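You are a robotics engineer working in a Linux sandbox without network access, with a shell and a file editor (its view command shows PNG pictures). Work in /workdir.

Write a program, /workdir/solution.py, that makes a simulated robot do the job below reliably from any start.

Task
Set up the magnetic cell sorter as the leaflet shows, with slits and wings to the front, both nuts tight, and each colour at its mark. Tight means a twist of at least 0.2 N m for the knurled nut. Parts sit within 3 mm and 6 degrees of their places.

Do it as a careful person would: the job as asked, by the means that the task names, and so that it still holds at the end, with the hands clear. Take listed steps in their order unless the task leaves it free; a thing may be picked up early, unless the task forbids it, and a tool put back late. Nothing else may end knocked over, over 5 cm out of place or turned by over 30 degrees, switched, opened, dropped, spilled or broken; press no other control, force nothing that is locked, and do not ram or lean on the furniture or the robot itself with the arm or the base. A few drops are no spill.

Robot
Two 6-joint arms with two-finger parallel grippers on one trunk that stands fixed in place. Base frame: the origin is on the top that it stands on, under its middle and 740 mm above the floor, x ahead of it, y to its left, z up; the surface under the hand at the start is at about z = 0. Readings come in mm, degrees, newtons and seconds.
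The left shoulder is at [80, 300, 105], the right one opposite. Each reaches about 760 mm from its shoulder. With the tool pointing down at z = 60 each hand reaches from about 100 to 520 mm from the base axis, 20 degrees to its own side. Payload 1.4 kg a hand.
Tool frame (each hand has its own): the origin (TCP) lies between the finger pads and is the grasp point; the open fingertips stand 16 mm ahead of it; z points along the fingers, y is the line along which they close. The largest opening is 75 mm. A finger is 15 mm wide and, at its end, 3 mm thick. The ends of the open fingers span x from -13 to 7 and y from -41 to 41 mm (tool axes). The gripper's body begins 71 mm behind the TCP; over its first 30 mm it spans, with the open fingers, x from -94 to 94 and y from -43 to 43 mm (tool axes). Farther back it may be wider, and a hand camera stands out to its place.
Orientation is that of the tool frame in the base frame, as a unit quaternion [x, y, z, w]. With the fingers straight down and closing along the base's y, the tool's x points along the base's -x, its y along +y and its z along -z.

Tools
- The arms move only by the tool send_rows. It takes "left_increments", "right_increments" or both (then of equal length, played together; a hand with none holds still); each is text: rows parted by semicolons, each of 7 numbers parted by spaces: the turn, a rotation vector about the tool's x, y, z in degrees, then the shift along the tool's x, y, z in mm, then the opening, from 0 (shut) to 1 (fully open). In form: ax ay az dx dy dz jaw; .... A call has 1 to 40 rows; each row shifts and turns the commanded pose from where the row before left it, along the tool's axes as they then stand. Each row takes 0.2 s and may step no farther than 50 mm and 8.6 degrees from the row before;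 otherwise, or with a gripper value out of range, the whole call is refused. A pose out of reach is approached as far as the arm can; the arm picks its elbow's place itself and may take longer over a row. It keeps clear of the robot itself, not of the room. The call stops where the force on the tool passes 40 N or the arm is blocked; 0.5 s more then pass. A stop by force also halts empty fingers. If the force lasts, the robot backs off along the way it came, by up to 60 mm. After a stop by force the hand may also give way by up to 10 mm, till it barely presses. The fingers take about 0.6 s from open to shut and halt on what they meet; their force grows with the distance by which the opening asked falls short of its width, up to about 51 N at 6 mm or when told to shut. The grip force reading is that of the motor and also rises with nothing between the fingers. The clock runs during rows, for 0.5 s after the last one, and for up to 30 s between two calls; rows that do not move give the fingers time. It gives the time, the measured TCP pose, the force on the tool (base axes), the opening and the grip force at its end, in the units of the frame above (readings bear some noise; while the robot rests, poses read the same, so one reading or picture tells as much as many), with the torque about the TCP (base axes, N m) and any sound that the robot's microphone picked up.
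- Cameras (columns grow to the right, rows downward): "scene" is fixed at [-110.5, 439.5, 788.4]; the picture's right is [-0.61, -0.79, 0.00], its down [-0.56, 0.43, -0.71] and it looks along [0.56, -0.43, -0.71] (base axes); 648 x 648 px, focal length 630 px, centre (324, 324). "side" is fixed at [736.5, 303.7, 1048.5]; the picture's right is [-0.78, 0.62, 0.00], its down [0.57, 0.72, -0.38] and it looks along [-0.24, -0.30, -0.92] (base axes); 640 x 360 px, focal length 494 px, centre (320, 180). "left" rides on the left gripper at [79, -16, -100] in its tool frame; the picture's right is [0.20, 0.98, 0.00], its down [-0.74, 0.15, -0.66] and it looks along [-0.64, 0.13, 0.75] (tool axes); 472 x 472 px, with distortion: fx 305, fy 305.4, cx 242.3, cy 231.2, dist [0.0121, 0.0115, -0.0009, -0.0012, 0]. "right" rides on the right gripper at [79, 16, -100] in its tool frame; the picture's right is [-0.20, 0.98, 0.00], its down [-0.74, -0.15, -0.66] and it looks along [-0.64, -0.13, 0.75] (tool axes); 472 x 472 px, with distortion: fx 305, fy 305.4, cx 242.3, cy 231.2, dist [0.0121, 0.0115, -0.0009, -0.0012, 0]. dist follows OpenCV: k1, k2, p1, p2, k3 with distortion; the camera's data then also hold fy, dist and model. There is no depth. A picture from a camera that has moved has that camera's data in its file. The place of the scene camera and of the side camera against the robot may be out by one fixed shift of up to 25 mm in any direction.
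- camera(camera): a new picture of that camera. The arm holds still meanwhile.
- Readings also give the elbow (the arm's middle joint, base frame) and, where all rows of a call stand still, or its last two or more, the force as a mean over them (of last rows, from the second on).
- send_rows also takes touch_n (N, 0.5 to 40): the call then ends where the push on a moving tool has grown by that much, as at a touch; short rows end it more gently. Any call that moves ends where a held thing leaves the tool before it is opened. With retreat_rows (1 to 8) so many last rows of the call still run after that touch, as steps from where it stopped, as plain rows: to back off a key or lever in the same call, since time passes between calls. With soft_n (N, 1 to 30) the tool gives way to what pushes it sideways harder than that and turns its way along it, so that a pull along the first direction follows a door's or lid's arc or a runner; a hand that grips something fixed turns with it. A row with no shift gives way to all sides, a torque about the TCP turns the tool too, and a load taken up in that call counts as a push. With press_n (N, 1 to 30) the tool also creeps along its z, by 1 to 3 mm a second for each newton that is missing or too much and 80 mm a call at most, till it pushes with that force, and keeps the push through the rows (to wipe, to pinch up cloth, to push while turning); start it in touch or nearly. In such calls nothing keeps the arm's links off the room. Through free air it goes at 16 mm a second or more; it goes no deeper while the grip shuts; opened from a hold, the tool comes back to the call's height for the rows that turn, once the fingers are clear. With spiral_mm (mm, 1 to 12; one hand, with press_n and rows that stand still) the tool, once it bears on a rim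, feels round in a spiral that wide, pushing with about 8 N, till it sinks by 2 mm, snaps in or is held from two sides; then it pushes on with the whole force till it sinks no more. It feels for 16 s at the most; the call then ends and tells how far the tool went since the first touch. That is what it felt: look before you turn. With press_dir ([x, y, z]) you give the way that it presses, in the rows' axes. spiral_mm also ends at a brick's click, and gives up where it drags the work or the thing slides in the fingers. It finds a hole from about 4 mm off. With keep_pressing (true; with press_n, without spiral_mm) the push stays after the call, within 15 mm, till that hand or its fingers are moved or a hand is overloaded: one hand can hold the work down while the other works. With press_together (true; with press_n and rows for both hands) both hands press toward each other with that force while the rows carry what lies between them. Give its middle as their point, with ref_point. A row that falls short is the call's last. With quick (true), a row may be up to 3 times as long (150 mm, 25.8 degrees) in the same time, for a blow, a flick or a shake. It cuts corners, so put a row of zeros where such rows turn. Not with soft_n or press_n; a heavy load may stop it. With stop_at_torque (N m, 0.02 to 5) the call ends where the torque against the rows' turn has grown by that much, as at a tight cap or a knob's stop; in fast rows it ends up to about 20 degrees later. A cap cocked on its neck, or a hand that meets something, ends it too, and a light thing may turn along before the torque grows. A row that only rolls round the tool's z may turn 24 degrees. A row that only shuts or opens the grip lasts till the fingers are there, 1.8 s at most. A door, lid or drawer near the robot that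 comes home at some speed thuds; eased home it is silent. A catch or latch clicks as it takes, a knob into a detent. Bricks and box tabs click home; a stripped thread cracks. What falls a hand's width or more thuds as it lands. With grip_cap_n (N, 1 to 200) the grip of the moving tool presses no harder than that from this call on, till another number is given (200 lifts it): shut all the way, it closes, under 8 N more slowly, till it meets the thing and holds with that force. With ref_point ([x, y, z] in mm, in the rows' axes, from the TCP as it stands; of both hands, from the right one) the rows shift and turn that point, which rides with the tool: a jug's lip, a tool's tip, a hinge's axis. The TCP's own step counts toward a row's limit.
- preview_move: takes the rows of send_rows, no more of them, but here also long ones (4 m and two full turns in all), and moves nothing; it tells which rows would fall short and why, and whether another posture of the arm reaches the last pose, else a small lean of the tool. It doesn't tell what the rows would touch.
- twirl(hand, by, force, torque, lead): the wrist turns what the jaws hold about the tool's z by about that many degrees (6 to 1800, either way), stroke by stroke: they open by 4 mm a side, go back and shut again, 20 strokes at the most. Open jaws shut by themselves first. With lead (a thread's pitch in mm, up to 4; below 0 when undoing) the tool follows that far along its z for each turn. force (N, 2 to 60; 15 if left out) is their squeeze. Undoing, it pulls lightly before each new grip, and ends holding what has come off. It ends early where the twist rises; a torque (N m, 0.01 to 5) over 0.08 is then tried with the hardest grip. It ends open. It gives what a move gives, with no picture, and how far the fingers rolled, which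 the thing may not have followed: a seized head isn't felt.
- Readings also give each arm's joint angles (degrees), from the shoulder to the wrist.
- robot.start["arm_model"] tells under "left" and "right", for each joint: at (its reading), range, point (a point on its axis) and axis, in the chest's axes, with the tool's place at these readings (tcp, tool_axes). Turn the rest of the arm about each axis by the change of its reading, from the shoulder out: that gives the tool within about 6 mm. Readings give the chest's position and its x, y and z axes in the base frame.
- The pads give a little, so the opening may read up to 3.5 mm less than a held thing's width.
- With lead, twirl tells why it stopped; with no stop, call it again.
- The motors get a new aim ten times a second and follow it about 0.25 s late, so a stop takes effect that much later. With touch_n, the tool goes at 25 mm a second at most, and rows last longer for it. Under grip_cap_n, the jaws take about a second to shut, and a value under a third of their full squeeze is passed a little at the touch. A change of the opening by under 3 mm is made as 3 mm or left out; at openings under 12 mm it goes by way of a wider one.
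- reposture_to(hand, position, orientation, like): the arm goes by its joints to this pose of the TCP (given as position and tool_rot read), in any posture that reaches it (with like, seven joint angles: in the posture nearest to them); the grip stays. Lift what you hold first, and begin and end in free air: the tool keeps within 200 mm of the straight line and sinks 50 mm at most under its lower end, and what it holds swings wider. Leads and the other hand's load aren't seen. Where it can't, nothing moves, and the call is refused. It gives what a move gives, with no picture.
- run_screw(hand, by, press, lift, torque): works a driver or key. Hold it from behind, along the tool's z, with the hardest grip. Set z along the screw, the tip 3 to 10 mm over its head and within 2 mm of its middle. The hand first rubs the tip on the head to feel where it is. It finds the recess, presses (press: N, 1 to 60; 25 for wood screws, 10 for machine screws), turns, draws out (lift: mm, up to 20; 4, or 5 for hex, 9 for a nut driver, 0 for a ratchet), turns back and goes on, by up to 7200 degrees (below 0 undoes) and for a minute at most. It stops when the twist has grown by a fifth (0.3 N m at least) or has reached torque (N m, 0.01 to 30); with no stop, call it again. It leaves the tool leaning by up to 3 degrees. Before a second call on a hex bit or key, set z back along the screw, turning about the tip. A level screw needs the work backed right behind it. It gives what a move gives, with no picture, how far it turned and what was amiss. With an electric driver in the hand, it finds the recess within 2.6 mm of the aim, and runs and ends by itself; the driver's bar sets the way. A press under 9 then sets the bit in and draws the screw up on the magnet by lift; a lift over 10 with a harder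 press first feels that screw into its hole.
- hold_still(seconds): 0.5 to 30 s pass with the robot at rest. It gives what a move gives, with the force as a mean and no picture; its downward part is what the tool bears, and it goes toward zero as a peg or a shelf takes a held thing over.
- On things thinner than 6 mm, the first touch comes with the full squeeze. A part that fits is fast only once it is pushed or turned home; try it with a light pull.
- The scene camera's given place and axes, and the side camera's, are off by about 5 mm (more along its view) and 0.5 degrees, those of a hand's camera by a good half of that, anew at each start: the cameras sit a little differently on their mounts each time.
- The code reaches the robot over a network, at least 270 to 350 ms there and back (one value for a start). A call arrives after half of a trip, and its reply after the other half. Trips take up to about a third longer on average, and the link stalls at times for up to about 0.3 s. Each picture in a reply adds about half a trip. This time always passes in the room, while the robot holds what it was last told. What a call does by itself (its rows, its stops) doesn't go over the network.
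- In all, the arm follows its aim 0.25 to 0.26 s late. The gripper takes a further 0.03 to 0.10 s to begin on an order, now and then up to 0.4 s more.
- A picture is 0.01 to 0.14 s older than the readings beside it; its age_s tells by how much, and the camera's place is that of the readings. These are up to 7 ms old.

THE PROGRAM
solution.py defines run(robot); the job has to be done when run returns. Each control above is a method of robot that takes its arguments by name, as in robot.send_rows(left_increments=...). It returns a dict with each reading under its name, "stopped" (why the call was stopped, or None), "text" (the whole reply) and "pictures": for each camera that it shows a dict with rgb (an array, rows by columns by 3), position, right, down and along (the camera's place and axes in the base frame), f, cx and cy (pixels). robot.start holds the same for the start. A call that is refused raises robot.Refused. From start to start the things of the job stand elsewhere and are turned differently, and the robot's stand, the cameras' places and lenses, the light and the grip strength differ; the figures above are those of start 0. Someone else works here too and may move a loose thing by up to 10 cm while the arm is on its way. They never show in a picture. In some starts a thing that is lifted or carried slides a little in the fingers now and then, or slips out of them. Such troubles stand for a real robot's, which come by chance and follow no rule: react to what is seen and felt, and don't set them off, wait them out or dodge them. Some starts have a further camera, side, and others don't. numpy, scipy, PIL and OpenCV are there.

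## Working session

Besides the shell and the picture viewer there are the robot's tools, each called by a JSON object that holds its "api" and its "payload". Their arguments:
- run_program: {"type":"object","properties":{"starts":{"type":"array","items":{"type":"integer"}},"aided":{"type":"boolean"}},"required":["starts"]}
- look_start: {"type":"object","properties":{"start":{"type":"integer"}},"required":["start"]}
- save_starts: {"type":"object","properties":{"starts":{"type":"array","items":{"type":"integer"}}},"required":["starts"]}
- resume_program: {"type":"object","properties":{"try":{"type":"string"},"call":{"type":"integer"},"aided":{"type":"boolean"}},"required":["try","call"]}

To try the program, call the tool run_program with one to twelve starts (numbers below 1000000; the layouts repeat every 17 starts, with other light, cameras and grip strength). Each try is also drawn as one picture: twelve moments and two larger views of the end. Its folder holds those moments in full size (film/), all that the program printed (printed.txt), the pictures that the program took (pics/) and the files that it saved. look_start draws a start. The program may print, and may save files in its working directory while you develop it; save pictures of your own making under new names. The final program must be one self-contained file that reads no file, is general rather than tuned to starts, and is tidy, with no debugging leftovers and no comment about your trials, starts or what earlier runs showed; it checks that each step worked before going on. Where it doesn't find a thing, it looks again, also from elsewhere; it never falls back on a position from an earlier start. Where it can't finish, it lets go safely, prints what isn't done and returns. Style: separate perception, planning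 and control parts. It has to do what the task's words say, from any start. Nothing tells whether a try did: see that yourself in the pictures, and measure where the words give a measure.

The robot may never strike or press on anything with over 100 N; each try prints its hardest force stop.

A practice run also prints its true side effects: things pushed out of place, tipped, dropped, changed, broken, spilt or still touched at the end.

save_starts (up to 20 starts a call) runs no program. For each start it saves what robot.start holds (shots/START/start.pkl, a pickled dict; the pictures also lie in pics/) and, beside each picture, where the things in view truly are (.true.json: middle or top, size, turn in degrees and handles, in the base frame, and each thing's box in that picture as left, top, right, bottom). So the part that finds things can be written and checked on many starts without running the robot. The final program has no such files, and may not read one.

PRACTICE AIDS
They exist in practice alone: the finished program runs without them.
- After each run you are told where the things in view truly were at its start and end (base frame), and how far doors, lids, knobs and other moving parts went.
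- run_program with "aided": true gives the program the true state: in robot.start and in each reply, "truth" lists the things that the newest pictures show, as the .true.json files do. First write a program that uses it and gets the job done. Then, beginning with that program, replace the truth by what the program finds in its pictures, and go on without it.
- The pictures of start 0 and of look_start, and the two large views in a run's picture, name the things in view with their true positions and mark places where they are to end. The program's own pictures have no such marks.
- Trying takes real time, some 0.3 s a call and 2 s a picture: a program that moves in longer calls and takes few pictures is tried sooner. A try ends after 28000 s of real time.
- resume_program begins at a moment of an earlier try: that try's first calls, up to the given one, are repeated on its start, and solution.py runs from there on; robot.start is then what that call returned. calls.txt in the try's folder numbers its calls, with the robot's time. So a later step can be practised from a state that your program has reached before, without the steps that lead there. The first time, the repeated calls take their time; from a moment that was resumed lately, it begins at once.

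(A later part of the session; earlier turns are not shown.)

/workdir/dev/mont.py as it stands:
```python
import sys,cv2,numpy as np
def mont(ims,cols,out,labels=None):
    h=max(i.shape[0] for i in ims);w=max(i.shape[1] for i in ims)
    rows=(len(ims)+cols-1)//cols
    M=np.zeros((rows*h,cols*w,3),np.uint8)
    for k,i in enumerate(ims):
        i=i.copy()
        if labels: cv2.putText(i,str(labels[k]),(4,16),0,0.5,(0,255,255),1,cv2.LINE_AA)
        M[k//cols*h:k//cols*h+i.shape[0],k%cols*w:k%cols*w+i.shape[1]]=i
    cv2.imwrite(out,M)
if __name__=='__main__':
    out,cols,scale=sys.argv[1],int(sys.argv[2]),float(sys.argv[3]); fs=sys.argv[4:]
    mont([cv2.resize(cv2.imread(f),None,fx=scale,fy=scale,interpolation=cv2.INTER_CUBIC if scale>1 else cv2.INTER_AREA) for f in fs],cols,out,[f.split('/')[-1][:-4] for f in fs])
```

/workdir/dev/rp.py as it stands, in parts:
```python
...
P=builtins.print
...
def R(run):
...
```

```bash
cd /workdir && cat src/p_job.py
```

```text
# ------------------------------------------------------------------ the job

SUPPORTS = {"tube": "rack", "column": "bar", "strainer": "column"}


class Job:
    """Takes the leaflet's steps in their order; each action is chosen afresh from what is known of the table."""

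    MOST_STEPS, MOST_TROUBLES, MOST_ASIDES = 200, 10, 4

    def __init__(self, robot):
        self.world = World(robot.start)
        self.drive = Driver(robot, self.world)
        self.mover = Mover(self.drive)
        self.scout = Scout(self.mover)
        self.handler = Handler(self.scout)
        self.tightener = Tightener(self.handler)
        self.setbacks = Trouble, robot.Refused, ArithmeticError, AttributeError, LookupError, TypeError, ValueError, cv2.error
        self.filled, self.tight, self.refused, self.asides, self.put_off = {}, set(), set(), Counter(), Counter()
        self.fitness, self.arranged_for, self.surveyed, self.checked = None, None, False, False

    # -- what is done, and what is next

    def open_slots(self):
        """The (kind, index) of the seats that are not done; of one kind, those farthest from the arms come first."""
        def distance(slot):
            place = planar(apply(self.world.stand.pose(), seat_on_stand(*slot)[:3, 3]))
            return min(abs(place - arm.root()) for arm in self.world.arms.values())

        slots = [(kind, i) for kind in ORDER for i in range(SEATS[kind])]
        slots = [s for s in slots if not self.occupant(s) or (s[0] == "nut" and self.occupant(s) not in self.tight)]
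        return sorted(slots, key=lambda s: (ORDER.index(s[0]), self.put_off[s], -distance(s) if self.world.stand.known else 0))

    def occupant(self, slot):
        thing = self.filled.get(slot)
        return thing if thing is not None and thing.seated else None

    def seat(self, slot):
        """The support of a slot, and the seat's pose on it."""
        kind, index = slot
        if kind not in SUPPORTS:
            return self.world.stand, seat_on_stand(*slot)
        below = SUPPORTS[kind], index if kind == "strainer" else 0
        return self.filled[below], inv(seat_on_stand(*below)) @ seat_on_stand(*slot)

    def suits(self, thing, slot):
        return thing.kind == slot[0] and not thing.seated and thing.colour in (None, self.world.stand.shape.order[slot[1]])

    def loose(self):
        return [t for t in self.world.known() if t.kind in ORDER and t.parent is None]

    def note_seated(self, thing, slot):
        self.filled = {s: t for s, t in self.filled.items() if t is not thing}
        self.filled[slot], thing.seated, thing.misses = thing, True, 0
        self.tight.discard(thing)
        self.put_off.clear()

    # -- making room

    def rake(self, thing):
        pull = Raker(self.world, thing).best()
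        if pull:
            print(f"Drawing the {thing.name} nearer.")
            self.handler.rake(thing, pull)
            self.find(thing)
            start, end, now = (planar(T[:3, 3]) for T in (pull.track[0], pull.track[-1], thing.pose()))
            if abs(now - start) < 0.3 * abs(end - start):
                self.handler.blame()
        return pull is not None

    def tow(self, tow):
        """Move the stand, and look for it and for the parts that it may have pushed."""
        print("Moving the stand.")
        stand = self.world.stand
        self.handler.tow(tow)
        self.find(stand)
        swerve = (stand.pose() - tow.track[-1])[:3, 3] * np.linspace(0, 1, len(tow.track))[:, None]
        track = inv(np.array([*shifted(tow.track, swerve), stand.pose()]))
        for part in self.loose():
            if stand.shape.distance(carry(track, apply(part.pose(), part.shape.skin(10.0)))).min() < 3.0:
                self.find(part)

    def set_aside(self, part, reserved, stand_at):
        """Move a loose part out of the reserved places, to where it can be taken when its turn comes."""
        world = self.world
        self.asides[part] += 1
        if self.asides[part] > self.MOST_ASIDES:
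            return False
        gone = [t for t in self.loose() if ORDER.index(t.kind) < ORDER.index(part.kind)]
        later = Room(world, [part, world.stand, *gone], built(world, stand_at, part.kind))
        index = world.stand.shape.order.index(part.colour) if part.colour else 0
        planner = Planner(world, part, reserved=reserved, later=later)
        move = planner.first_takes and planner.detour(stand_at @ seat_on_stand(part.kind, index))
        if not move:
            return not planner.first_takes and self.rake(part)
        print(f"Setting the {part.name} aside.")
        self.handler.pick(move.hand, part, move.grip)
        self.handler.lay(move.hand, part, move.goal)
        return True

    def arrange(self):
        """One action toward having all parts within reach and the stand where all its seats are; False if none is needed."""
        world = self.world
        for part in self.loose():
            if not Planner(world, part, [world.stand, *self.loose()]).first_takes and self.rake(part):
                return True
        self.fitness = self.fitness or Fitness(world)
        shift = StandPlanner(world, self.fitness).best()
        reserved = [(world.stand.shape, T) for tow in shift.tows for T in tow.track]
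        if any(self.set_aside(part, reserved, shift.goal) for part in shift.in_the_way):
            return True
        if not shift.tows or not (shift.needed or Room(world, [world.stand]).lets_pass(world.stand.shape, shift.tows[0].track)):
            return False
        self.tow(shift.tows[0])
        return True

    def unblock(self, thing, goal):
        """Move what keeps a part from being taken to its seat, or draw the part nearer."""
        world = self.world
        if thing.parent is None and not Planner(world, thing).first_takes and self.rake(thing):
            return True
        ends = np.array([thing.middle(), goal[:3, 3]])
        near = sorted((t for t in self.loose() if t is not thing), key=lambda t: t.shape.distance(apply(inv(t.pose()), ends)).min())
        for count in range(1, min(len(near), 4) + 1):
            planner = Planner(world, thing, near[:count])
            if planner.best(goal) or (thing.parent is None and not planner.first_takes and Raker(world, thing, planner.now).best()):
                zone = Shape()
                zone.drum(0, 0, 0, 1.0, 110.0)
                reserved = [(zone, pose(p=point * (1, 1, 0))) for point in (*ends, near[count - 1].middle())]
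                return any(self.set_aside(part, reserved, world.stand.pose()) for part in near[count - 1::-1])
        return thing.parent is None and self.rake(thing)

    # -- fitting parts

    def fetch(self, slot):
        """Take a part for a slot; where one grip does not do, lay it down to be taken again."""
        support, seat = self.seat(slot)
        goal, parts = support.pose() @ seat, [t for t in self.world.known() if self.suits(t, slot)]
        moves = [(Planner(self.world, part, grace=min(self.put_off[slot], 3.0)).best(goal), part) for part in parts]
        move, part = min(((m, p) for m, p in moves if m), key=lambda r: r[0].cost, default=(None, None))
        if move is None:
            if not any(self.unblock(part, goal) for part in parts):
                self.put_off[slot] += 1
                raise Trouble(f"no {slot[0]} can be brought to its seat")
            return
        print(f"Taking the {part.name}." if move.final else f"Laying the {part.name} down for another grip.")
        self.handler.pick(move.hand, part, move.grip)
        if not move.final:
            self.handler.put_down(move.hand, part, move.support, move.goal)

    def deliver(self, hand, thing, slot):
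        """Put the held part into its seat or, where that cannot be done from this grip, back."""
        support, seat = self.seat(slot)
        cost, turn = rate(self.world.arms[hand], thing.kind, support.pose() @ seat, Grips(inv(thing.local)[None], np.zeros(1)),
                          rise_for(thing.kind), Room(self.world), grace=3.0)
        if not self.suits(thing, slot) or not np.isfinite(cost[0]) or thing in self.refused:
            self.refused.discard(thing)
            print(f"Putting the {thing.name} back.")
            return self.stow(hand)
        if thing.kind == "nut":
            view = self.tightener.start(hand, thing, seat)
        else:
            view = self.handler.insert(hand, thing, support, seat, symmetries(thing.kind)[turn[0]], HANDLING[thing.kind].depth)
        if view is None:
            self.refused.add(thing)
            raise Trouble(f"the {thing.name} does not go into its seat")
        self.note_seated(thing, slot)
        if not self.scout.confirm(thing, view):
            raise Missed(thing)

    def check(self):
        """Look the sorter over from several sides; what does not show in its seat is marked to be looked for."""
        views = list(self.scout.round_about(apply(self.world.stand.pose(), (0.0, 0.0, 110.0)), 240.0, 3, 100.0))
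        for thing in self.filled.values():
            verdicts = [view.verdict.get(thing) for view in views]
            thing.misses = 3 if verdicts.count(False) > verdicts.count(True) else 0
        self.checked = True

    # -- when things go wrong

    def find(self, thing, near=None, guesses=()):
        if not self.scout.locate(thing, near, guesses):
            thing.misses = -3
            print(f"The {thing.name} does not show.")

    def let_go_of(self, hand, thing):
        """A part has slipped out: it may have fallen back to where it came from, or into its seat."""
        near, slots = thing.middle() * (1, 1, 0) + 15.0 * UP, [s for s in self.open_slots()[:1] if self.suits(thing, s)]
        seats = [self.seat(slot) for slot in slots]
        thing.parent = thing.local = None
        self.handler.unload(hand)
        self.free(hand)
        self.find(thing, near, [thing.origin, *seats])
        if seats and thing.parent is seats[0][0]:
            self.note_seated(thing, slots[0])

    def free(self, hand):
        """Take a hand back into free air, with its fingers open unless they hold a part."""
        arm = self.world.arms[hand]
        if self.world.held_by(hand):
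            up = self.drive.reachable(hand, [shifted(arm.pose(), z * UP) for z in (50.0, 25.0)], 1.0)
            self.drive.line(hand, up[:1] or [arm.pose()])
            return
        self.handler.unload(hand)
        if self.drive.opening[hand] == 0.0:
            self.drive.jaws(hand, arm.width + 14.0)
        self.mover.withdraw(hand)

    def recover(self, trouble):
        print(f"Trouble: {trouble}.")
        self.handler.blame()
        for hand in HANDS:
            if self.mover.emptied(hand):
                self.let_go_of(hand, self.world.held_by(hand))
                return
        hand = self.mover.busy
        if hand:
            self.mover.wait(other_than(hand), self.world.arms[hand].true_joints()[None])
            self.free(hand)
        suspect = trouble.thing if isinstance(trouble, Missed) else self.handler.touched
        if suspect is not None and not suspect.held:
            self.find(suspect)

    # -- the whole

    def step(self):
        """Do the next thing that the job needs; False when nothing is left."""
        world = self.world
        if not self.surveyed:
            self.surveyed = bool(self.scout.survey())
            return True
        for thing in world.things:
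            if (thing.misses >= 2 + thing.seated and not thing.held) or (not thing.known and thing.misses >= 0):
                self.find(thing)
        slots = self.open_slots()
        if not slots:
            done = self.checked
            if not done:
                self.check()
            return not done
        if not world.stand.known:
            raise Trouble("the stand does not show")
        self.checked, slot = False, slots[0]
        holding = [hand for hand in HANDS if world.held_by(hand)]
        if holding:
            self.deliver(holding[0], world.held_by(holding[0]), slot)
        elif self.occupant(slot):
            print("Tightening the nut.")
            self.tightener.tighten(self.occupant(slot), seat_on_stand(*slot))
            self.tight.add(self.occupant(slot))
        elif not any(t.seated for t in world.things) and not self.is_arranged():
            self.arranged_for = None if self.arrange() else world.stand.pose()
        else:
            self.fetch(slot)
        return True

    def is_arranged(self):
        return self.arranged_for is not None and np.abs(untwist(inv(self.arranged_for) @ self.world.stand.pose())).max() < 8.0

    def work(self):
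        troubles, trouble, left = 0, None, None
        for _ in range(self.MOST_STEPS):
            try:
                if trouble is not None:
                    self.recover(trouble)
                trouble = None
                if not self.step():
                    return
            except self.setbacks as error:
                trouble, count = error, len(self.open_slots())
                troubles, left = troubles + 1 if count == left else 1, count
                if count and troubles % 4 == 0:
                    self.put_off[self.open_slots()[0]] += 1
                if troubles > self.MOST_TROUBLES:
                    print(f"Giving up: {error}.")
                    return

    def stow(self, hand):
        thing = self.world.held_by(hand)
        if thing is not None:
            self.handler.put_down(hand, thing, *thing.origin)

    def finish(self):
        """Put down what is held, take both hands clear, and tell what is not done."""
        for hand, action in product(HANDS, (self.stow, self.mover.rest)):
            try:
                action(hand)
            except self.setbacks as error:
                print(f"Trouble: {error}.")
        left = [f"{kind} {index + 1}" for kind, index in self.open_slots()]
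        print("Not done: " + ", ".join(left) + "." if left else "The sorter is set up.")


def run(robot):
    job = Job(robot)
    job.work()
    job.finish()
```

```bash
cd /workdir && cat src/m_drive.py
```

```text
# ------------------------------------------------------------------ control

class Trouble(Exception):
    """A step did not go as planned."""


class Missed(Trouble):
    """A thing is not where it was believed to be."""

    def __init__(self, thing):
        super().__init__(f"the {thing.name} is not where it was expected")
        self.thing = thing


class Driver:
    """Moves the arms to true poses, against their friction, and keeps the world model in step."""

    BAND, BAND_BY_WEIGHT = np.array([0.25, 0.25, 0.5, 0.52, 0.48, 0.4]), np.array([0.0, 0.07, 0.0, 0.0, 0.0, 0.0])
    JERK = np.array([0.12, 0.17, 0.24, 0.18, 0.18, 0.18])
    STIFFNESS = np.radians([80.0, 80.0, 80.0, 5.0, 5.0, 5.0])
    SUBSETS = (np.arange(1, 64)[:, None] >> np.arange(6) & 1).astype(bool)
    FAST, SLOW, CREEP = 42.0, 12.0, 4.0
    STRETCHED = 45.0

    def __init__(self, robot, world):
        self.robot, self.world, self.reply = robot, world, robot.start
        self.aim = {hand: read_pose(robot.start, hand) for hand in HANDS}
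        self.lost = {hand: False for hand in HANDS}
        self.opening = {hand: robot.start[hand + "_gripper_width"] for hand in HANDS}
        self.sag = {hand: np.zeros(6) for hand in HANDS}
        self.force = {hand: (np.zeros(3), np.zeros(3)) for hand in HANDS}

    def lead(self, hand, q):
        """How far the aim must lead the joints for the hand to exert its force at its point of the tool."""
        force, point = self.force[hand]
        at, along, T = self.world.arms[hand].kin.axes(q)
        return np.clip(self.sag[hand], -2.5, 2.5) + np.cross(along, apply(T, point) - at) @ force / 1000.0 / self.STIFFNESS

    def band(self, hand, q):
        """How far friction holds each joint back from its aim."""
        return self.BAND + self.BAND_BY_WEIGHT * np.abs(self.world.arms[hand].kin.gravity(q))

    def joints(self, hand, T):
        """The true joint angles for a true pose of the tool."""
        arm = self.world.arms[hand]
        return arm.kin.inverse(inv(arm.foot) @ T)[0]

    def reachable(self, hand, poses, spare=0.0):
        """Those of the true poses that the arm reaches with this many degrees to spare."""
        kin = self.world.arms[hand].kin
        return [T for T in poses if kin.room(self.joints(hand, T) + kin.STRETCH) > spare]

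    def note(self, reply, hand=None, path=()):
        self.reply = reply
        for name, arm in self.world.arms.items():
            q = arm.kin.inverse(read_pose(reply, name))[0]
            arm.moved(q, arm.side_after((list(path[:-2]) if name == hand else []) + [q]))
            arm.width = reply[name + "_gripper_width"]

    def picture(self, camera):
        """A view from a camera; that of a hand is taken again till the hand has come to rest."""
        eye, calm = self.world.cameras[camera], 0
        for _ in range(4):
            before, view = eye.camera()[0], self.world.view(camera, self.robot.camera(camera=camera)["pictures"][camera])
            calm = calm + 1 if np.abs(untwist(inv(before) @ view.T) * (1, 1, 1, 3, 3, 3)).max() < 2.0 else 0
            if calm > (camera in HANDS and eye.q[2] < 36.0):
                break
        return view

    def rows(self, hand, aims):
        """The rows that take the commanded pose through these ones."""
        rows, before = [], self.aim[hand]
        for aim in aims:
            step = untwist(inv(before) @ aim)
            parts = int(max(np.linalg.norm(step[:3]) / 49.0, np.linalg.norm(step[3:]) / 8.5)) + 1
            for k in range(parts):
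                to = blend(before, aim, 1.0 / (parts - k))
                step, before = untwist(inv(before) @ to), to
                rows.append(" ".join("%.3f" % v for v in (*step[3:], *step[:3], min(self.opening[hand] / 75.0, 1.0))))
        return rows

    def allows(self, hand, poses):
        """Whether the robot's guard against meeting itself lets the hand go on through these true poses."""
        arm = self.world.arms[hand]
        rows = self.rows(hand, [arm.kin.forward(arm.reading_for(self.joints(hand, T))) for T in poses])
        return "would meet" not in self.robot.preview_move(**{hand + "_increments": ";".join(rows[:40])})["text"]

    def send(self, hand, aims, path=(), **options):
        """Send commanded poses as rows; gives None, or why the call ended early."""
        rows = self.rows(hand, aims)
        for first in range(0, len(rows), 40):
            reply = self.robot.send_rows(**{hand + "_increments": ";".join(rows[first:first + 40])}, **options)
            why = reply["stopped"] or ("out of reach" if "out of reach" in reply["text"] else None)
            if why:
                self.note(reply)
                self.aim[hand], self.lost[hand] = read_pose(reply, hand), True
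                return why
        self.note(reply, hand, path)
        self.aim[hand] = aims[-1]
        return None

    def resync(self, hand):
        """Make the commanded pose known again, with the hand in free air."""
        T = read_pose(self.reply, hand)
        self.note(self.robot.reposture_to(hand=hand, position=T[:3, 3].tolist(), like=list(self.reply[hand + "_joint angles"]),
                                          orientation=Rot.from_matrix(T[:3, :3]).as_quat().tolist()))
        self.aim[hand], self.lost[hand], self.sag[hand] = T, False, np.zeros(6)

    def follow(self, hand, corners, pace=FAST, **options):
        """Go through true joint angles, easing in and out; `pace` is the longest row in mm."""
        arm = self.world.arms[hand]
        corners = np.vstack([arm.true_joints(), corners])
        fine = np.vstack([np.linspace(a, b, 12, endpoint=False) for a, b in zip(corners, corners[1:])] + [corners[-1]])
        T = arm.kin.forward(fine)
        turns = np.degrees(np.linalg.norm(np.diff(T[:, :3, :3], axis=0), axis=(1, 2))) / np.sqrt(2)
        run = np.append(0, np.cumsum(np.maximum(np.linalg.norm(np.diff(T[:, :3, 3], axis=0), axis=1), 5.5 * turns) + 1e-6))
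        count = int(run[-1] / pace + 2.4)
        speed = np.minimum(1.0, 0.3 + 0.35 * np.minimum(np.arange(count), np.arange(count)[::-1]))
        marks = run[-1] * np.cumsum(speed) / speed.sum()
        path = [arm.reading_for(q) for q in np.stack([np.interp(marks, run, column) for column in fine.T], 1)]
        aims, side, before = [], np.zeros(6), arm.q
        for q in path:
            side, before = np.clip(side + (q - before) / 0.2, -1, 1), q
            aims.append(q + self.band(hand, q) * side + self.lead(hand, q))
        aims.insert(0, arm.q + 0.7 * self.band(hand, arm.q) * np.clip((path[0] - arm.q) / 0.2, -1, 1) + self.lead(hand, arm.q))
        if self.lost[hand]:     # at the edge of what the robot allows, it refuses short steps again
            aims = aims[min(3, len(aims) - 1):]
        aims += aims[-1:] * (4 if path[-1][2] < self.STRETCHED else 0)
        why = self.send(hand, arm.kin.forward(np.array(aims)), path, **options)
        self.short = path[-1] - arm.q
        return why

    def line(self, hand, poses, pace=SLOW, **options):
        """Go along straight lines through true poses of the tool."""
        poses = [self.world.arms[hand].pose()] + list(poses)
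        steps = [blend(A, B, s) for A, B in zip(poses, poses[1:])
                 for s in np.linspace(0, 1, 2 + int(np.abs(untwist(inv(A) @ B) * (1, 1, 1, 4, 4, 4)).max() / 10))[1:]]
        return self.follow(hand, self.joints(hand, np.array(steps)), pace, **options)

    def learn_sag(self, hand):
        """After a move through free air, what is left of the way shows a steady pull on the joints."""
        if self.world.arms[hand].q[2] > self.STRETCHED:
            self.sag[hand] += 0.3 * np.clip(self.short, -1.0, 1.0) + self.short - np.clip(self.short, -0.8, 0.8)

    def miss(self, hand, T, point=(0.0, 0.0, 0.0)):
        """The shift of a point of the tool and the turn, in base axes, that remain to reach a pose."""
        now = self.world.arms[hand].pose()
        return np.concatenate([apply(T, point) - apply(now, point), rotvec(T[:3, :3] @ now[:3, :3].T)])

    def settle(self, hand, T, point=(0.0, 0.0, 0.0), across=1.0, height=1.5, turn=1.2, tries=6):
        """Nudge as few joints as will do until a point of the tool is within these bounds of its place."""
        arm, scale = self.world.arms[hand], 1.0 / np.array([across, across, height, turn, turn, turn])
        urge = np.zeros(6)
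        for attempt in range(tries + 1):
            miss = self.miss(hand, T, point) * scale
            if max(np.hypot(*miss[:2]), abs(miss[2]), np.linalg.norm(miss[3:])) < 1:
                return True
            if attempt == tries:
                return False
            at, along, now = arm.kin.axes(arm.true_joints())
            J = np.vstack([np.radians(np.cross(along, apply(now, point) - at)).T, along.T]) * scale[:, None]
            best = (np.inf, None)
            for chosen in self.SUBSETS:
                step = np.zeros(6)
                step[chosen] = np.linalg.solve(J[:, chosen].T @ J[:, chosen] + 0.05 * np.eye(chosen.sum()), J[:, chosen].T @ miss)
                cost = ((miss - J @ step) ** 2).sum() + ((J * self.JERK)[:, chosen] ** 2).sum()
                best = min(best, (cost, step), key=lambda r: r[0])
            way, before = np.sign(best[1]), arm.q
            step = best[1] - arm.terms[3] * (way - arm.side) * np.abs(way)
            urge = np.where(urge * way > 0, urge, 0.0)
            aim = before + step + way * self.band(hand, before) + urge + self.lead(hand, before)
            if self.send(hand, [arm.kin.forward(aim)] * (3 if before[2] < self.STRETCHED else 1)):
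                return False
            stuck = np.abs(arm.q - before) < 0.07
            if before[2] > self.STRETCHED:
                self.sag[hand] += 0.2 * np.clip(before + step + urge - arm.q, -2, 2) * ~stuck
            urge = np.where(stuck, 1.4 * urge + 0.16 * way, 0.0)

    def relax(self, hand):
        """Take the aim back to where the hand is, so that it presses on nothing."""
        arm = self.world.arms[hand]
        return self.send(hand, [arm.kin.forward(arm.q + self.lead(hand, arm.q))])

    def jaws(self, hand, opening, force=None):
        """Open or shut the fingers; gives their opening afterwards."""
        self.opening[hand] = opening
        options = {} if force is None else {"grip_cap_n": force}
        self.send(hand, [self.aim[hand]], **options)
        return self.world.arms[hand].width
```

```bash
cd /workdir && cat dev/lg.sh; dev/lg.sh 031_start87 186 200 260; cat runs/031_start87/printed.txt | head -70 | cut -c1-220
```

```text
#!/bin/bash
# dev/lg.sh run from upto : log lines between calls
awk -v a=$2 -v b=$3 '{n=substr($1,2)+0; if(n>=a&&n<=b) print}' /workdir/runs/$1/log.txt | cut -c1-${4:-190}
[187 360s]   look right seen 4 missed [] | stand True 
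[187 360s]  locate stand True (444 -145 0) yaw -144 up 1.00 
[187 360s] >> Moving the stand.
[187 360s]  tow left (98+10.4j) (444 -145) -144 -> (372 -214) -143
[187 360s]  grasp left stand (444 -145 77) tilt 58 grip (98 10 62) q (66 42 77 9 120 23)
[190 372s]   look left seen 5 missed [] | stand True 
[193 377s]   shut 13.5
[196 384s] STOP out of reach
[197 385s] >> Trouble: out of reach.
[200 388s] STOP out of reach
[66] Trouble: the yellow strainer is not where it was expected.
[197] Trouble: out of reach.
[983] The sorter is set up.
calls 983 time 1808 cpu 90
```

```bash
cd /workdir && cat src/n_move.py; sed -n 1,120p src/g_room.py
```

```text
class Mover:
    """Takes the arms through free room, keeps them out of each other's way, and notices what goes amiss."""

    NEAR_BODY = 230.0

    def __init__(self, drive):
        self.drive, self.world, self.busy = drive, drive.world, None

    def cargo(self, hand):
        thing = self.world.held_by(hand)
        return None if thing is None else apply(thing.local, thing.shape.skin(12.0))

    def emptied(self, hand):
        """Whether the fingers have lost what they held."""
        thing = self.world.held_by(hand)
        return thing is not None and self.world.arms[hand].width < 0.5 * width_at(thing.kind, inv(thing.local))

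    def check(self, hand, stop=None):
        if stop:
            raise Trouble(stop)
        if self.emptied(hand):
            raise Trouble("the part has left the fingers")

    def line(self, hand, poses, pace=Driver.SLOW):
        self.busy = hand
        self.check(hand, self.drive.line(hand, poses, pace))

    def travel(self, hand, q):
        """Go to true joint angles if there is a way."""
        drive, arm = self.drive, self.world.arms[hand]
        self.busy = hand
        if drive.lost[hand] or (np.abs(drive.sag[hand]).max() > 0.7 and self.world.held_by(hand) is None):
            drive.resync(hand)
        router = Router(Room(self.world), hand, max(arm.width, drive.opening[hand]), self.cargo(hand))
        way = router.find(arm.true_joints(), q)
        if way is not None:
            self.check(hand, drive.follow(hand, way))
            drive.learn_sag(hand)
        return way is not None

    def wait(self, hand, theirs, distance=100.0):
        """Have an arm wait at least this far from some postures of the other one, if it can."""
        arm = self.world.arms[hand]
        here = arm.true_joints()
        if np.abs(RESTS - here).max(1).min() < 4.0 and apart(self.world, other_than(hand), theirs, here) > distance:
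            return True
        for q in waiting_postures(self.world, Room(self.world), hand, theirs, self.cargo(hand)):
            if np.abs(q - here).max() < 4.0 or self.travel(hand, q):
                return True
        return False

    def rest(self, hand):
        return self.wait(hand, self.world.arms[other_than(hand)].true_joints()[None], 0.0)

    def go(self, hand, q, then=()):
        """Go to true joint angles, with the other arm clear of these and of the tool poses that follow."""
        arm = self.world.arms[hand]
        if arm.kin.room(q + arm.kin.STRETCH) < -1.0:
            raise Trouble("the place is out of reach")
        postures = np.array([*np.linspace(arm.true_joints(), q, 5), *(self.drive.joints(hand, T) for T in then)])
        if not self.wait(other_than(hand), postures):
            self.rest(hand)
            self.wait(other_than(hand), postures)
        if not self.travel(hand, q) and not (self.wait(other_than(hand), postures, 150.0) and self.travel(hand, q)):
            raise Trouble("there is no free way")

    def approach(self, hand, poses):
        """Go to the first of the tool poses that a piece of work needs."""
        self.go(hand, self.drive.joints(hand, poses[0]), poses[1:])
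        if poses[1][0, 3] < self.NEAR_BODY and not self.drive.allows(hand, poses[1:]):
            raise Trouble("the robot's own body is in the way")

    def withdraw(self, hand, without=()):
        """Back the hand off in the direction with the most room."""
        arm, T = self.world.arms[hand], self.world.arms[hand].pose()
        ends = [backed(T, 55.0), shifted(T, 50.0 * UP), T @ pose(p=(0, 0, -55.0)), backed(T, 35.0), shifted(T, 30.0 * UP),
                T @ pose(p=(0, 0, -30.0))]
        q = self.drive.joints(hand, np.array([[blend(T, end, s) for s in (0.3, 0.6, 1.0)] for end in ends]))
        gap = Room(self.world, without).clearance(hand, q, arm.width, self.cargo(hand))
        merit = np.minimum(gap, 3.0 * arm.kin.room(q + arm.kin.STRETCH)).sum(1) - (0, 1, 2, 8, 8, 9)
        return self.drive.line(hand, [ends[merit.argmax()]])


class Scout:
    """Takes pictures, from where they are needed, and finds things again that are not where they were."""

    def __init__(self, mover):
        self.mover, self.drive, self.world = mover, mover.drive, mover.world
        self.finder = Finder(self.world)
        self.fixed = [name for name in self.world.cameras if name not in HANDS]
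        self.sweeps = {hand: SWEEP[SWEEP[:, 0] > arm.q[0] - 35.0] for hand, arm in self.world.arms.items()}

    def survey(self):
        """Raise both arms and sweep their cameras over the table."""
        world, drive = self.world, self.drive
        views, homes = [world.view(name, data) for name, data in drive.reply.get("pictures", {}).items()], {}
        for hand, arm in world.arms.items():
            homes[hand] = RESTS[np.abs(RESTS - (arm.q[0], -15, 80, 85, 90, 0)).sum(1).argmin()]
            self.mover.check(hand, drive.follow(hand, [arm.true_joints() - (0, np.clip(arm.q[1] + 15.0, 0, 25), 0, 0, 0, 0), homes[hand]]))
            drive.resync(hand)
        views += [drive.picture(name) for name in self.fixed]
        for hand in HANDS:
            for q in self.sweeps[hand]:
                self.mover.check(hand, drive.follow(hand, [q]))
                drive.learn_sag(hand)
                views.append(drive.picture(hand))
            self.mover.check(hand, drive.follow(hand, [homes[hand]]))
        with world.meanwhile():
            self.finder.build(views)
        return views

    def look(self, camera):
        """Take a picture and check all things against it."""
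        view = self.drive.picture(camera)
        self.world.recall(view)
        self.world.sight_fingers(view)
        view.verdict = self.world.observe(view, self.world.things)
        for thing, seen in view.verdict.items():
            if seen or (seen is False and (camera in HANDS or not thing.small)):
                thing.misses = 0 if seen else thing.misses + 1
        return view

    def round_about(self, point, distance, count, beside=15.0, used=()):
        """Views of a point from the cameras of the empty hands, each from a new direction."""
        used = list(used)
        for _ in range(count):
            room = Room(self.world)
            options = [(vantage(self.world, room, hand, point, distance, used, beside), hand)
                       for hand in HANDS if self.world.held_by(hand) is None]
            options = [(*option, hand) for option, hand in options if option]
            if options:
                _, q, direction, hand = min(options, key=lambda option: option[0])
                used.append(direction)
                yield from self.look_from(hand, q)

    def look_from(self, hand, q):
        self.drive.opening[hand] = 75.0
        idle = other_than(hand)
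        if self.world.held_by(idle) is None:
            self.mover.wait(idle, np.linspace(self.world.arms[hand].true_joints(), q, 5))
        if Room(self.world).clearance(hand, q, 75.0) > 10.0 and self.mover.travel(hand, q):
            yield self.look(hand)

    def tour(self, point):
        """Batches of views: round a point first, then of the whole table."""
        if point is not None:
            yield [self.look(name) for name in self.fixed] + list(self.round_about(point, 230.0, 2))
            yield list(self.round_about(point, 170.0, 3))
        for hand in HANDS:
            if self.world.held_by(hand) is None:
                views = [view for q in self.sweeps[hand] for view in self.look_from(hand, q)]
                self.mover.rest(hand)
                yield views + [self.look(name) for name in self.fixed]
        spots = np.mgrid[120:760:160, -640:560:160, 20:21].reshape(3, -1).T.astype(float)
        spots = spots[self.world.inland(spots) > -60.0]
        for first in range(0, len(spots), 4):
            yield [view for spot in spots[first:first + 4] for view in self.round_about(spot, 260.0, 1)]

    def confirm(self, thing, view=None):
        """Whether a thing is where it is believed to be; where the views do not tell, it is taken to be."""
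        votes = [] if view is None else [view.verdict.get(thing)]
        views = self.round_about(thing.middle(), 150.0 if thing.small else 220.0, 4, thing.shape.ball()[1])
        while votes.count(True) <= votes.count(False) < 3:
            view = next(views, None)
            if view is None:
                break
            votes.append(view.verdict.get(thing))
        return votes.count(True) >= votes.count(False)

    def locate(self, thing, near=None, guesses=()):
        """Find a thing: where it is believed to be, at guessed (support, pose) pairs, round there, and else anywhere."""
        views, finder = [], self.finder
        for batch in self.tour(thing.middle() if thing.known else near):
            views += batch
            with self.world.meanwhile():
                for support in thing.lineage()[:-1]:
                    if finder.votes(support, views) < 0:
                        finder.seek(support, views)
                loose = thing.known and thing.small and thing.parent is None
                if (loose and finder.seek(thing, views)) or finder.recognise(thing, views, guesses) or (not loose and finder.seek(thing, views)):
                    thing.misses = 0
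                    return True
        return False


# ------------------------------------------------------- planning: free room

@lru_cache(maxsize=None)
def hand_points(hand, width):
    """Points on the fingers, the rail and the camera's cube (tool frame), each with a radius that fills the gaps."""
    solids, fingers, rail = gripper_shape(width).solids, Shape(), Shape()
    for k in (0, 2):
        fingers.hull(solids[k][0])
    for k in (1, 3, 4):
        rail.hull(solids[k][0])
    side = 1.0 if hand == "right" else -1.0
    axes = unit([(-0.2 * side, 0.98, 0), (-0.74, -0.15 * side, -0.66), (-0.64, -0.13 * side, 0.75)])
    cube = np.mgrid[-1:2, -1:2, -1:2].reshape(3, -1).T @ (11.5 * axes) + (86, 17.5 * side, -108)
    rod = np.linspace((-10, 2 * side, -133), (76, 16 * side, -110), 7)[:, None] + [(0, -6, 5), (0, 6, 5)]
    fine, coarse = fingers.skin(7.0), np.vstack([rail.skin(14.0), cube, rod.reshape(-1, 3)])
    return np.vstack([fine, coarse]), np.repeat([0.0, 5.0], [len(fine), len(coarse)])


class Room:
    """A map of how high things stand on the table, which tells how near a posture of an arm comes to them."""

    CELL, CORNER, CELLS = 2.0, np.array([-200.0, -800.0]), (620, 720)
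    LEVELS = np.array([2.0, 4.0, 8.0, 14.0, 22.0, 34.0, 46.0, 58.0, 70.0])
    FAR, OWN, APART = 22.0, 9.0, np.repeat([12.0, 20.0], [2, 20])

    def __init__(self, world, without=(), reserved=()):
        self.world = world
        self.height = np.full(self.CELLS, -100.0, np.float32)
        standing = [(t.shape, t.pose()) for t in world.known() if t not in without and not t.held]
        for shape, T in [(trunk_shape(), np.eye(4)), *standing, *reserved]:
            self.paint(shape, T)
        self.fence = ConvexHull(world.ground[:, :2]).equations
        maps, grown = [self.height], 0.0
        for level in self.LEVELS:
            n = int(round((level - grown) / self.CELL))
            y, x = np.ogrid[-n:n + 1, -n:n + 1]
            maps.append(cv2.dilate(maps[-1], (x * x + y * y <= n * n + 0.6 * n).astype(np.uint8)))
            grown = level
        self.maps = np.stack(maps, -1)

    def cell(self, P):
        at = ((P[..., :2] - self.CORNER) / self.CELL + 0.5).astype(int)
        return at[..., 0].clip(0, self.CELLS[0] - 1), at[..., 1].clip(0, self.CELLS[1] - 1)

    def paint(self, shape, T):
        for corners, planes in shape.solids:
            P, normals = apply(T, corners), planes[:, :3] @ T[:3, :3].T
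            (i0, j0), (i1, j1) = self.cell(P.min(0)), self.cell(P.max(0))
            xy = np.stack(np.mgrid[i0:i1 + 1, j0:j1 + 1], -1) * self.CELL + self.CORNER
            rest = 0.5 - (xy @ normals[:, :2].T + planes[:, 3] - normals @ T[:3, 3])
            up = normals[:, 2] >= 0
            z = rest / np.where(up, normals[:, 2] + 1e-6, normals[:, 2] - 1e-6)
            top, bottom = z[..., up].min(-1), np.where(up, P[:, 2].min(), z).max(-1)
            part = self.height[i0:i1 + 1, j0:j1 + 1]
            np.maximum(part, np.where(top >= bottom, top, -100.0), out=part)

    def gaps(self, P, radii=0.0, levels=slice(0, 7)):
        """The least gap between each list of spheres and the things."""
        above = P[..., 2:] - self.maps[self.cell(P)][..., levels]
        return (np.minimum(above, np.append(0.0, self.LEVELS)[levels]).max(-1) - radii).min(-1)

    def lets_pass(self, shape, track):
        """Whether a shape that slides along a track comes no nearer to the things than it starts, or than 4 mm."""
        gaps = self.gaps(carry(track, shape.skin(10.0) * (1, 1, 0)))
        return bool((gaps >= min(gaps[0], 4.0)).all())

    def clearance(self, hand, q, width, cargo=None, floor=0.0, alone=False):
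        """The least gap, FAR at most, between the arm in each posture and anything else.

        `cargo` are points of a held thing in the tool frame; `floor` is added to gaps to the bare table;
        with `alone` the other arm is taken to make way.
        """
        arm, other = self.world.arms[hand], self.world.arms[other_than(hand)]
        radii = arm.kin.RADII
        balls, T = arm.kin.spheres(q)
        balls, (points, girth) = apply(arm.foot, balls), hand_points(hand, int(width))
        gap = self.from_feet(arm, q, points[girth == 0]) if T[..., 0, 3].min(initial=np.inf) < 190.0 else np.inf
        if cargo is not None:
            points, girth = np.vstack([points, cargo]), np.append(girth, np.full(len(cargo), 2.0))
        points = carry(arm.foot @ T, points)
        limb = balls[..., arm.kin.LIMB, :]
        gap = np.minimum(gap, np.minimum(self.gaps(points, girth), self.gaps(limb, radii[arm.kin.LIMB], slice(5, None))))
        gap = np.minimum(gap, np.minimum(points[..., 2].min(-1) + floor, (limb[..., 2] - radii[arm.kin.LIMB]).min(-1)))
        beyond = (balls[..., :2] @ self.fence[:, :2].T + self.fence[:, 2]).max(-1) + radii
        gap = np.minimum(gap, self.FAR - beyond.max(-1))
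        theirs = apply(other.foot, other.kin.spheres(other.true_joints())[0])[:2 if alone else None]
        wide = (radii + self.APART)[:len(theirs)]
        gap = np.minimum(gap, self.between(balls, radii, theirs, wide))
        own, front = balls[..., arm.kin.STATIC, :], arm.kin.WRIST_ON
        gap = np.minimum(gap, self.between(balls[..., front, :], radii[front], own, radii[arm.kin.STATIC] + self.OWN))
        if cargo is not None:
            some = points[..., -len(cargo)::len(cargo) // 25 + 1, :]
            gap = np.minimum(gap, self.between(some, np.zeros(1), theirs, wide))
            gap = np.minimum(gap, self.between(some, np.zeros(1), own, radii[arm.kin.STATIC]))
        return np.minimum(gap, self.FAR)

    @staticmethod
    def from_feet(arm, q, fingers):
        """How far the fingers are outside the zone round the arms' feet that the robot, by its readings, forbids."""
        usual = np.reshape(q, (-1, 6)).mean(0)
        x, y, z = np.moveaxis(carry(arm.kin.forward(q + arm.reading_for(usual) - usual), fingers), -1, 0)
        beside = np.maximum(np.abs(np.abs(y) - 300.0) - 65.0, 0.0)
        return np.sqrt((x - 62.0) ** 2 + beside ** 2 + (z - 30.0) ** 2).min(-1) - 51.0

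    @staticmethod
    def between(A, a, B, b):
        apart = np.linalg.norm(A[..., :, None, :] - B[..., None, :, :], axis=-1)
        return (apart - a[:, None] - b).min((-1, -2))


class Router:
    """Finds a way for an arm through free room, as corners of a path in joint angles."""

    LEVER = np.array([7.0, 7.0, 6.0, 4.0, 3.5, 2.5])
    BACKWARD = np.array([(0, -8, 0, 0, 0, 0), (0, -16, 4, 0, 0, 0), (0, -16, 22, 0, 0, 0), (0, -30, 25, 0, 0, 0),
                         (0, -10, 10, -15, 0, 0), (0, -28, 0, 0, 0, 0), (0, -50, 50, 10, 0, 0), (0, 5, -25, 10, 0, 0),
                         (0, 0, -15, 0, 0, 0)], float)
    UPWARD = np.array([(0, 30), (0, 70), (0, 120), (-15, 70), (-20, 140), (-35, 190)], float)
```

```bash
cd /workdir && cat dev/rp.py | head -80; grep -n "^19[0-9]\|^20[0-2]" runs/031_start87/calls.txt | cut -c1-260
```

```text
"""replay tools: exec this; R(run) -> replies; job=replay(run,upto,frm) re-runs the program offline on the recorded replies"""
import sys,pickle,json,os,glob,time
for f in sorted(glob.glob(os.environ.get('SRC','/workdir/src')+'/[a-y]_*.py'))+['/workdir/dev/overlay.py']: exec(compile(open(f).read(),f,'exec'))
np.set_printoptions(precision=2,suppress=True,linewidth=200);sys.path.insert(0,'/workdir/dev')
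from mont import mont
exec(open('/workdir/dev/plan.py').read())
P=builtins.print
ArmModel.mishaps=np.zeros((0,4,4))
def rdir(run): return glob.glob('/workdir/runs/'+run)[0] if '*' in run else '/workdir/runs/'+run
def R(run):
    d=rdir(run);L=[];f=open(d+'/replies.pkl','rb')
    try:
        while True: L.append(pickle.load(f))
    except EOFError: pass
    base=int(open(d+'/resumed.txt').read().split('/st')[-1][:-4]) if os.path.exists(d+'/resumed.txt') else 0
    pics=sorted(glob.glob(d+'/pics/*.png'),key=lambda p:int(os.path.basename(p).split('_')[0]));cams=[k for k,e in enumerate(L) if e[0]=='camera']
    assert len(pics)>=len(cams),(len(pics),len(cams))
    for k,p in zip(cams,pics[len(pics)-len(cams):]):
        c=L[k][1]['camera'];assert p.endswith(c+'.png');L[k][2]['file']=p
    return {base+k:e for k,e in enumerate(L)}
def with_rgb(e):
    name,kw,r=e
    if name=='start': return dict(r,pictures={c:dict(p,rgb=cv2.imdecode(p['rgb'],1)) for c,p in r['pictures'].items()})
    if name=='camera': return dict(r,pictures={kw['camera']:dict(r['pictures'][kw['camera']],rgb=cv2.imread(r['file'])[...,::-1].copy())})
    return r
class Halt(BaseException): pass
class Refused(Exception): pass
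class Player:
    Refused=Refused
    def __init__(s,L,n,upto): s.L,s.n,s.upto=L,n,upto;s.start=with_rgb(L[min(L)])
    def __getattr__(s,name):
        def call(**kw):
            s.n+=1
            if s.n>s.upto or s.n not in s.L: raise Halt()
            e=s.L[s.n]
            if e[0]!=name or e[1].get('camera')!=kw.get('camera'): P('diverged at',s.n,name,e[0]);raise Halt()
            if 'refused' in e[2]: raise s.Refused(e[2]['refused'])
            return with_rgb(e)
        return call
VIEWS={}
wrapm(Driver,'picture',after=lambda s,v,c:VIEWS.__setitem__(TAP.n,v))
def state(run,upto):
    n=max([k for k in (int(os.path.basename(p)[2:-4]) for p in glob.glob(rdir(run)+'/st*.pkl')) if k<upto],default=0)
    return n,loads(rdir(run)+'/st%d.pkl'%n) if n else None
def replay(run,upto,frm=None,log=False):
    global TAP,JOB
    L=R(run);n=0 if frm==0 else max([k for k in (int(os.path.basename(p)[2:-4]) for p in glob.glob(rdir(run)+'/st*.pkl')) if k<(frm or upto-1)+1],default=0)
    TAP=Tap(Player(L,n,upto),False);TAP.record=False;TAP.n=n;VIEWS.clear()
    if log: TAP.log=sys.stdout
    try:
        if n: JOB=loads(rdir(run)+'/st%d.pkl'%n);JOB.drive.robot=TAP;JOB.work()
        else: _run(TAP)
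    except Halt: pass
    return JOB
def shown(w,v,things,scale=2,crop=True):
    """picture with the believed outline (magenta) and matched points (green: fits, red: not)"""
    w.recall(v);im=cv2.resize(v.picture.rgb.clip(0,255).astype(np.uint8)[...,::-1],None,fx=scale,fy=scale,interpolation=cv2.INTER_CUBIC);sc=w.screens(v);txt=[];U=[]
    for t in things:
        f=w.fit(v,t,sc);txt.append('%s q%.2f n%.0f sh%.2f w%.0f su%.0f'%(t.name,f.quality,f.count,f.share,f.weight.sum(),f.surprise))
        if hasattr(f,'residual') and len(f.residual)==len(f.points):
            for p in v.picture.project(apply(f.start,f.points[:,:3])): cv2.circle(im,tuple(((p+.5)*scale).astype(int).tolist()),0,(255,0,255),-1)
            for p,r,u in zip(f.uv,f.residual,f.used): cv2.circle(im,tuple(((p+.5)*scale).astype(int).tolist()),1,(0,255,0) if abs(r)<1 and u>.5 else (0,0,255),-1)
            U.append(f.uv)
    if crop and U:
        U=np.vstack(U)*scale;c=(U.min(0)+U.max(0))/2;h=max(np.ptp(U,axis=0).max()/2+25,60);im=cv2.getRectSubPix(im,(int(2*h),int(2*h)),tuple(c.tolist()))
    im=cv2.resize(im,(420,int(420*im.shape[0]/im.shape[1])),interpolation=cv2.INTER_AREA)
    for k,s in enumerate(txt): cv2.putText(im,s,(3,34+14*k),0,.42,(0,255,255),1,cv2.LINE_AA)
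    return im
190:190 372.4 s camera
191:191 374.9 s send_rows
192:192 375.9 s send_rows
193:193 377.4 s send_rows
194:194 380.8 s send_rows
195:195 382.4 s send_rows
196:196 383.8 s send_rows
197:197 384.9 s send_rows
198:198 385.9 s send_rows
199:199 387.1 s send_rows
200:200 388.2 s send_rows
201:201 388.5 s camera
202:202 389.2 s camera
```

```bash
cd /workdir && cat > /tmp/a1.py <<'E'
import os
os.environ['SRC']='/tmp/src_031'
exec(open('dev/rp.py').read())
L=R('031_start87')
for k in range(191,201):
    name,kw,r=L[k]
    if name!='send_rows': continue
    rows=kw.get('left_increments','')
    rr=np.array([[float(x) for x in s.split()] for s in rows.split(';')])
    P(k,len(rr),'sum',rr[:,:6].sum(0),r['left_position'],np.array(r['left_joint angles']),'F',r['left_wrist_force'],r['left_torque'],r['left_gripper_width'],r['stopped'])
    if k in(194,195,196): P(r['text'][:600])
E
OMP_NUM_THREADS=1 python /tmp/a1.py
```

```text
191 7 sum [ 0.77 -0.24  0.45 -3.83 -1.22 56.76] [363.2, -218.7, 77.1] [ 66.6  41.1   0.   76.9   7.6 121.1  21.6] F [-4.2, 8.7, -0.4] [-0.03, 0.02, 0.06] 39.7 None
192 1 sum [-0.56 -0.82 -0.96 -7.03  4.6  -2.79] [366.8, -218.6, 80.1] [ 66.3  41.    0.   76.9   7.2 121.1  21.6] F [1.6, -5.3, -0.3] [0.1, 0.03, 0.03] 39.7 None
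193 1 sum [0. 0. 0. 0. 0. 0.] [367.5, -218.2, 80.2] [ 66.2  41.    0.   76.9   7.2 121.3  21.6] F [0.5, -2.6, 0.3] [0.17, -0.07, 0.03] 13.5 None
194 13 sum [  2.93   1.28   2.55  22.7  -99.55 -20.78] [345.8, -247.1, 81.3] [ 71.6  51.2   0.   57.5  22.8 133.7  31.3] F [-0.1, 22.8, 0.1] [-1.82, 0.0, 0.28] 13.5 None
time_s: 380.8
left_position: [345.8, -247.1, 81.3]
left_tool_rot: [0.148, 0.847, -0.087, 0.503]
left_wrist_force: [-0.1, 22.8, 0.1]
left_torque: [-1.82, 0.0, 0.28]
left_gripper_width: 13.5
left_grip_force: 51.7
left_joint angles: [71.6, 51.2, 0.0, 57.5, 22.8, 133.7, 31.3]
left_elbow: [130.8, 86.0, 270.0]
right_position: [315.7, -301.3, 456.6]
right_tool_rot: [0.001, 0.855, -0.001, 0.519]
right_wrist_force: [-0.3, 2.1, -2.8]
right_torque: [0.01, -0.04, -0.04]
right_gripper_width: 74.5
right_grip_force: 0.0
right_joint angles: [-0.4, -7.7, 0.0, 39.5, 85.7, 89.8, -0.1]
right_elbow: [45.1, -300.1,
195 4 sum [  0.     0.     0.    10.59 -61.96 -15.88] [305.9, -301.8, 82.5] [ 76.9  69.5   0.   22.6  40.4 136.1  33.5] F [5.8, 12.6, 0.2] [-1.27, 0.39, -0.11] 13.5 None
time_s: 382.4
left_position: [305.9, -301.8, 82.5]
left_tool_rot: [0.164, 0.841, -0.1, 0.506]
left_wrist_force: [5.8, 12.6, 0.2]
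left_torque: [-1.27, 0.39, -0.11]
left_gripper_width: 13.5
left_grip_force: 51.4
left_joint angles: [76.9, 69.5, 0.0, 22.6, 40.4, 136.1, 33.5]
left_elbow: [121.0, 40.0, 198.0]
right_position: [315.7, -301.3, 456.6]
right_tool_rot: [0.001, 0.855, -0.001, 0.519]
right_wrist_force: [-0.1, -0.1, -2.3]
right_torque: [0.01, -0.06, -0.05]
right_gripper_width: 74.5
right_grip_force: 0.1
right_joint angles: [-0.4, -7.7, 0.0, 39.5, 85.7, 89.8, -0.1]
right_elbow: [45.1, -300.1,
196 4 sum [  0.     0.     0.     8.78   1.79 -15.1 ] [305.4, -302.1, 83.2] [ 77.1  65.7   0.   30.7  34.6 136.5  32.6] F [10.2, -3.7, 0.9] [-0.35, 0.4, -0.06] 13.5 None
time_s: 383.8
left_position: [305.4, -302.1, 83.2]
left_tool_rot: [0.165, 0.836, -0.105, 0.513]
left_wrist_force: [10.2, -3.7, 0.9]
left_torque: [-0.35, 0.4, -0.06]
left_gripper_width: 13.5
left_grip_force: 52.4
left_joint angles: [77.1, 65.7, 0.0, 30.7, 34.6, 136.5, 32.6]
left_elbow: [118.0, 46.0, 214.0]
left hand out of reach, approached as far as the arm can: row 3 (row 3: the arm would meet the robot's body; short by 5.0 mm and 0.0 degrees)
right_position: [315.6, -301.3, 456.7]
right_tool_rot: [0.001, 0.855, -0.001, 0.519]
right_wrist_force: [0.4, 0.8, -2.5]
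right_torque: [0.05, -0.07, -0
197 1 sum [ 0.13 -0.04 -0.01 -1.07 -0.81 -0.79] [305.3, -302.2, 83.1] [ 77.1  65.7   0.   30.7  34.6 136.5  32.6] F [10.2, -2.6, 1.2] [-0.42, 0.38, -0.11] 13.5 None
198 1 sum [-0.15  0.01 -0.04  0.12 -0.12 -0.01] [305.2, -302.2, 83.1] [ 77.1  65.7   0.   30.7  34.6 136.5  32.6] F [11.8, -2.3, 0.4] [-0.41, 0.39, -0.13] 13.5 None
199 1 sum [0. 0. 0. 0. 0. 0.] [292.5, -302.7, 77.4] [ 78.3  65.2   0.   32.4  34.4 136.7  31.2] F [6.8, -1.8, 1.9] [-0.27, 0.13, 0.03] 28.1 None
200 8 sum [  0.86  -0.34   1.58 -31.26  -4.25 -62.35] [292.0, -302.4, 77.0] [ 78.3  65.2   0.   32.4  34.5 136.7  31.1] F [5.8, -2.4, 2.2] [-0.23, 0.11, 0.02] 28.1 None
```

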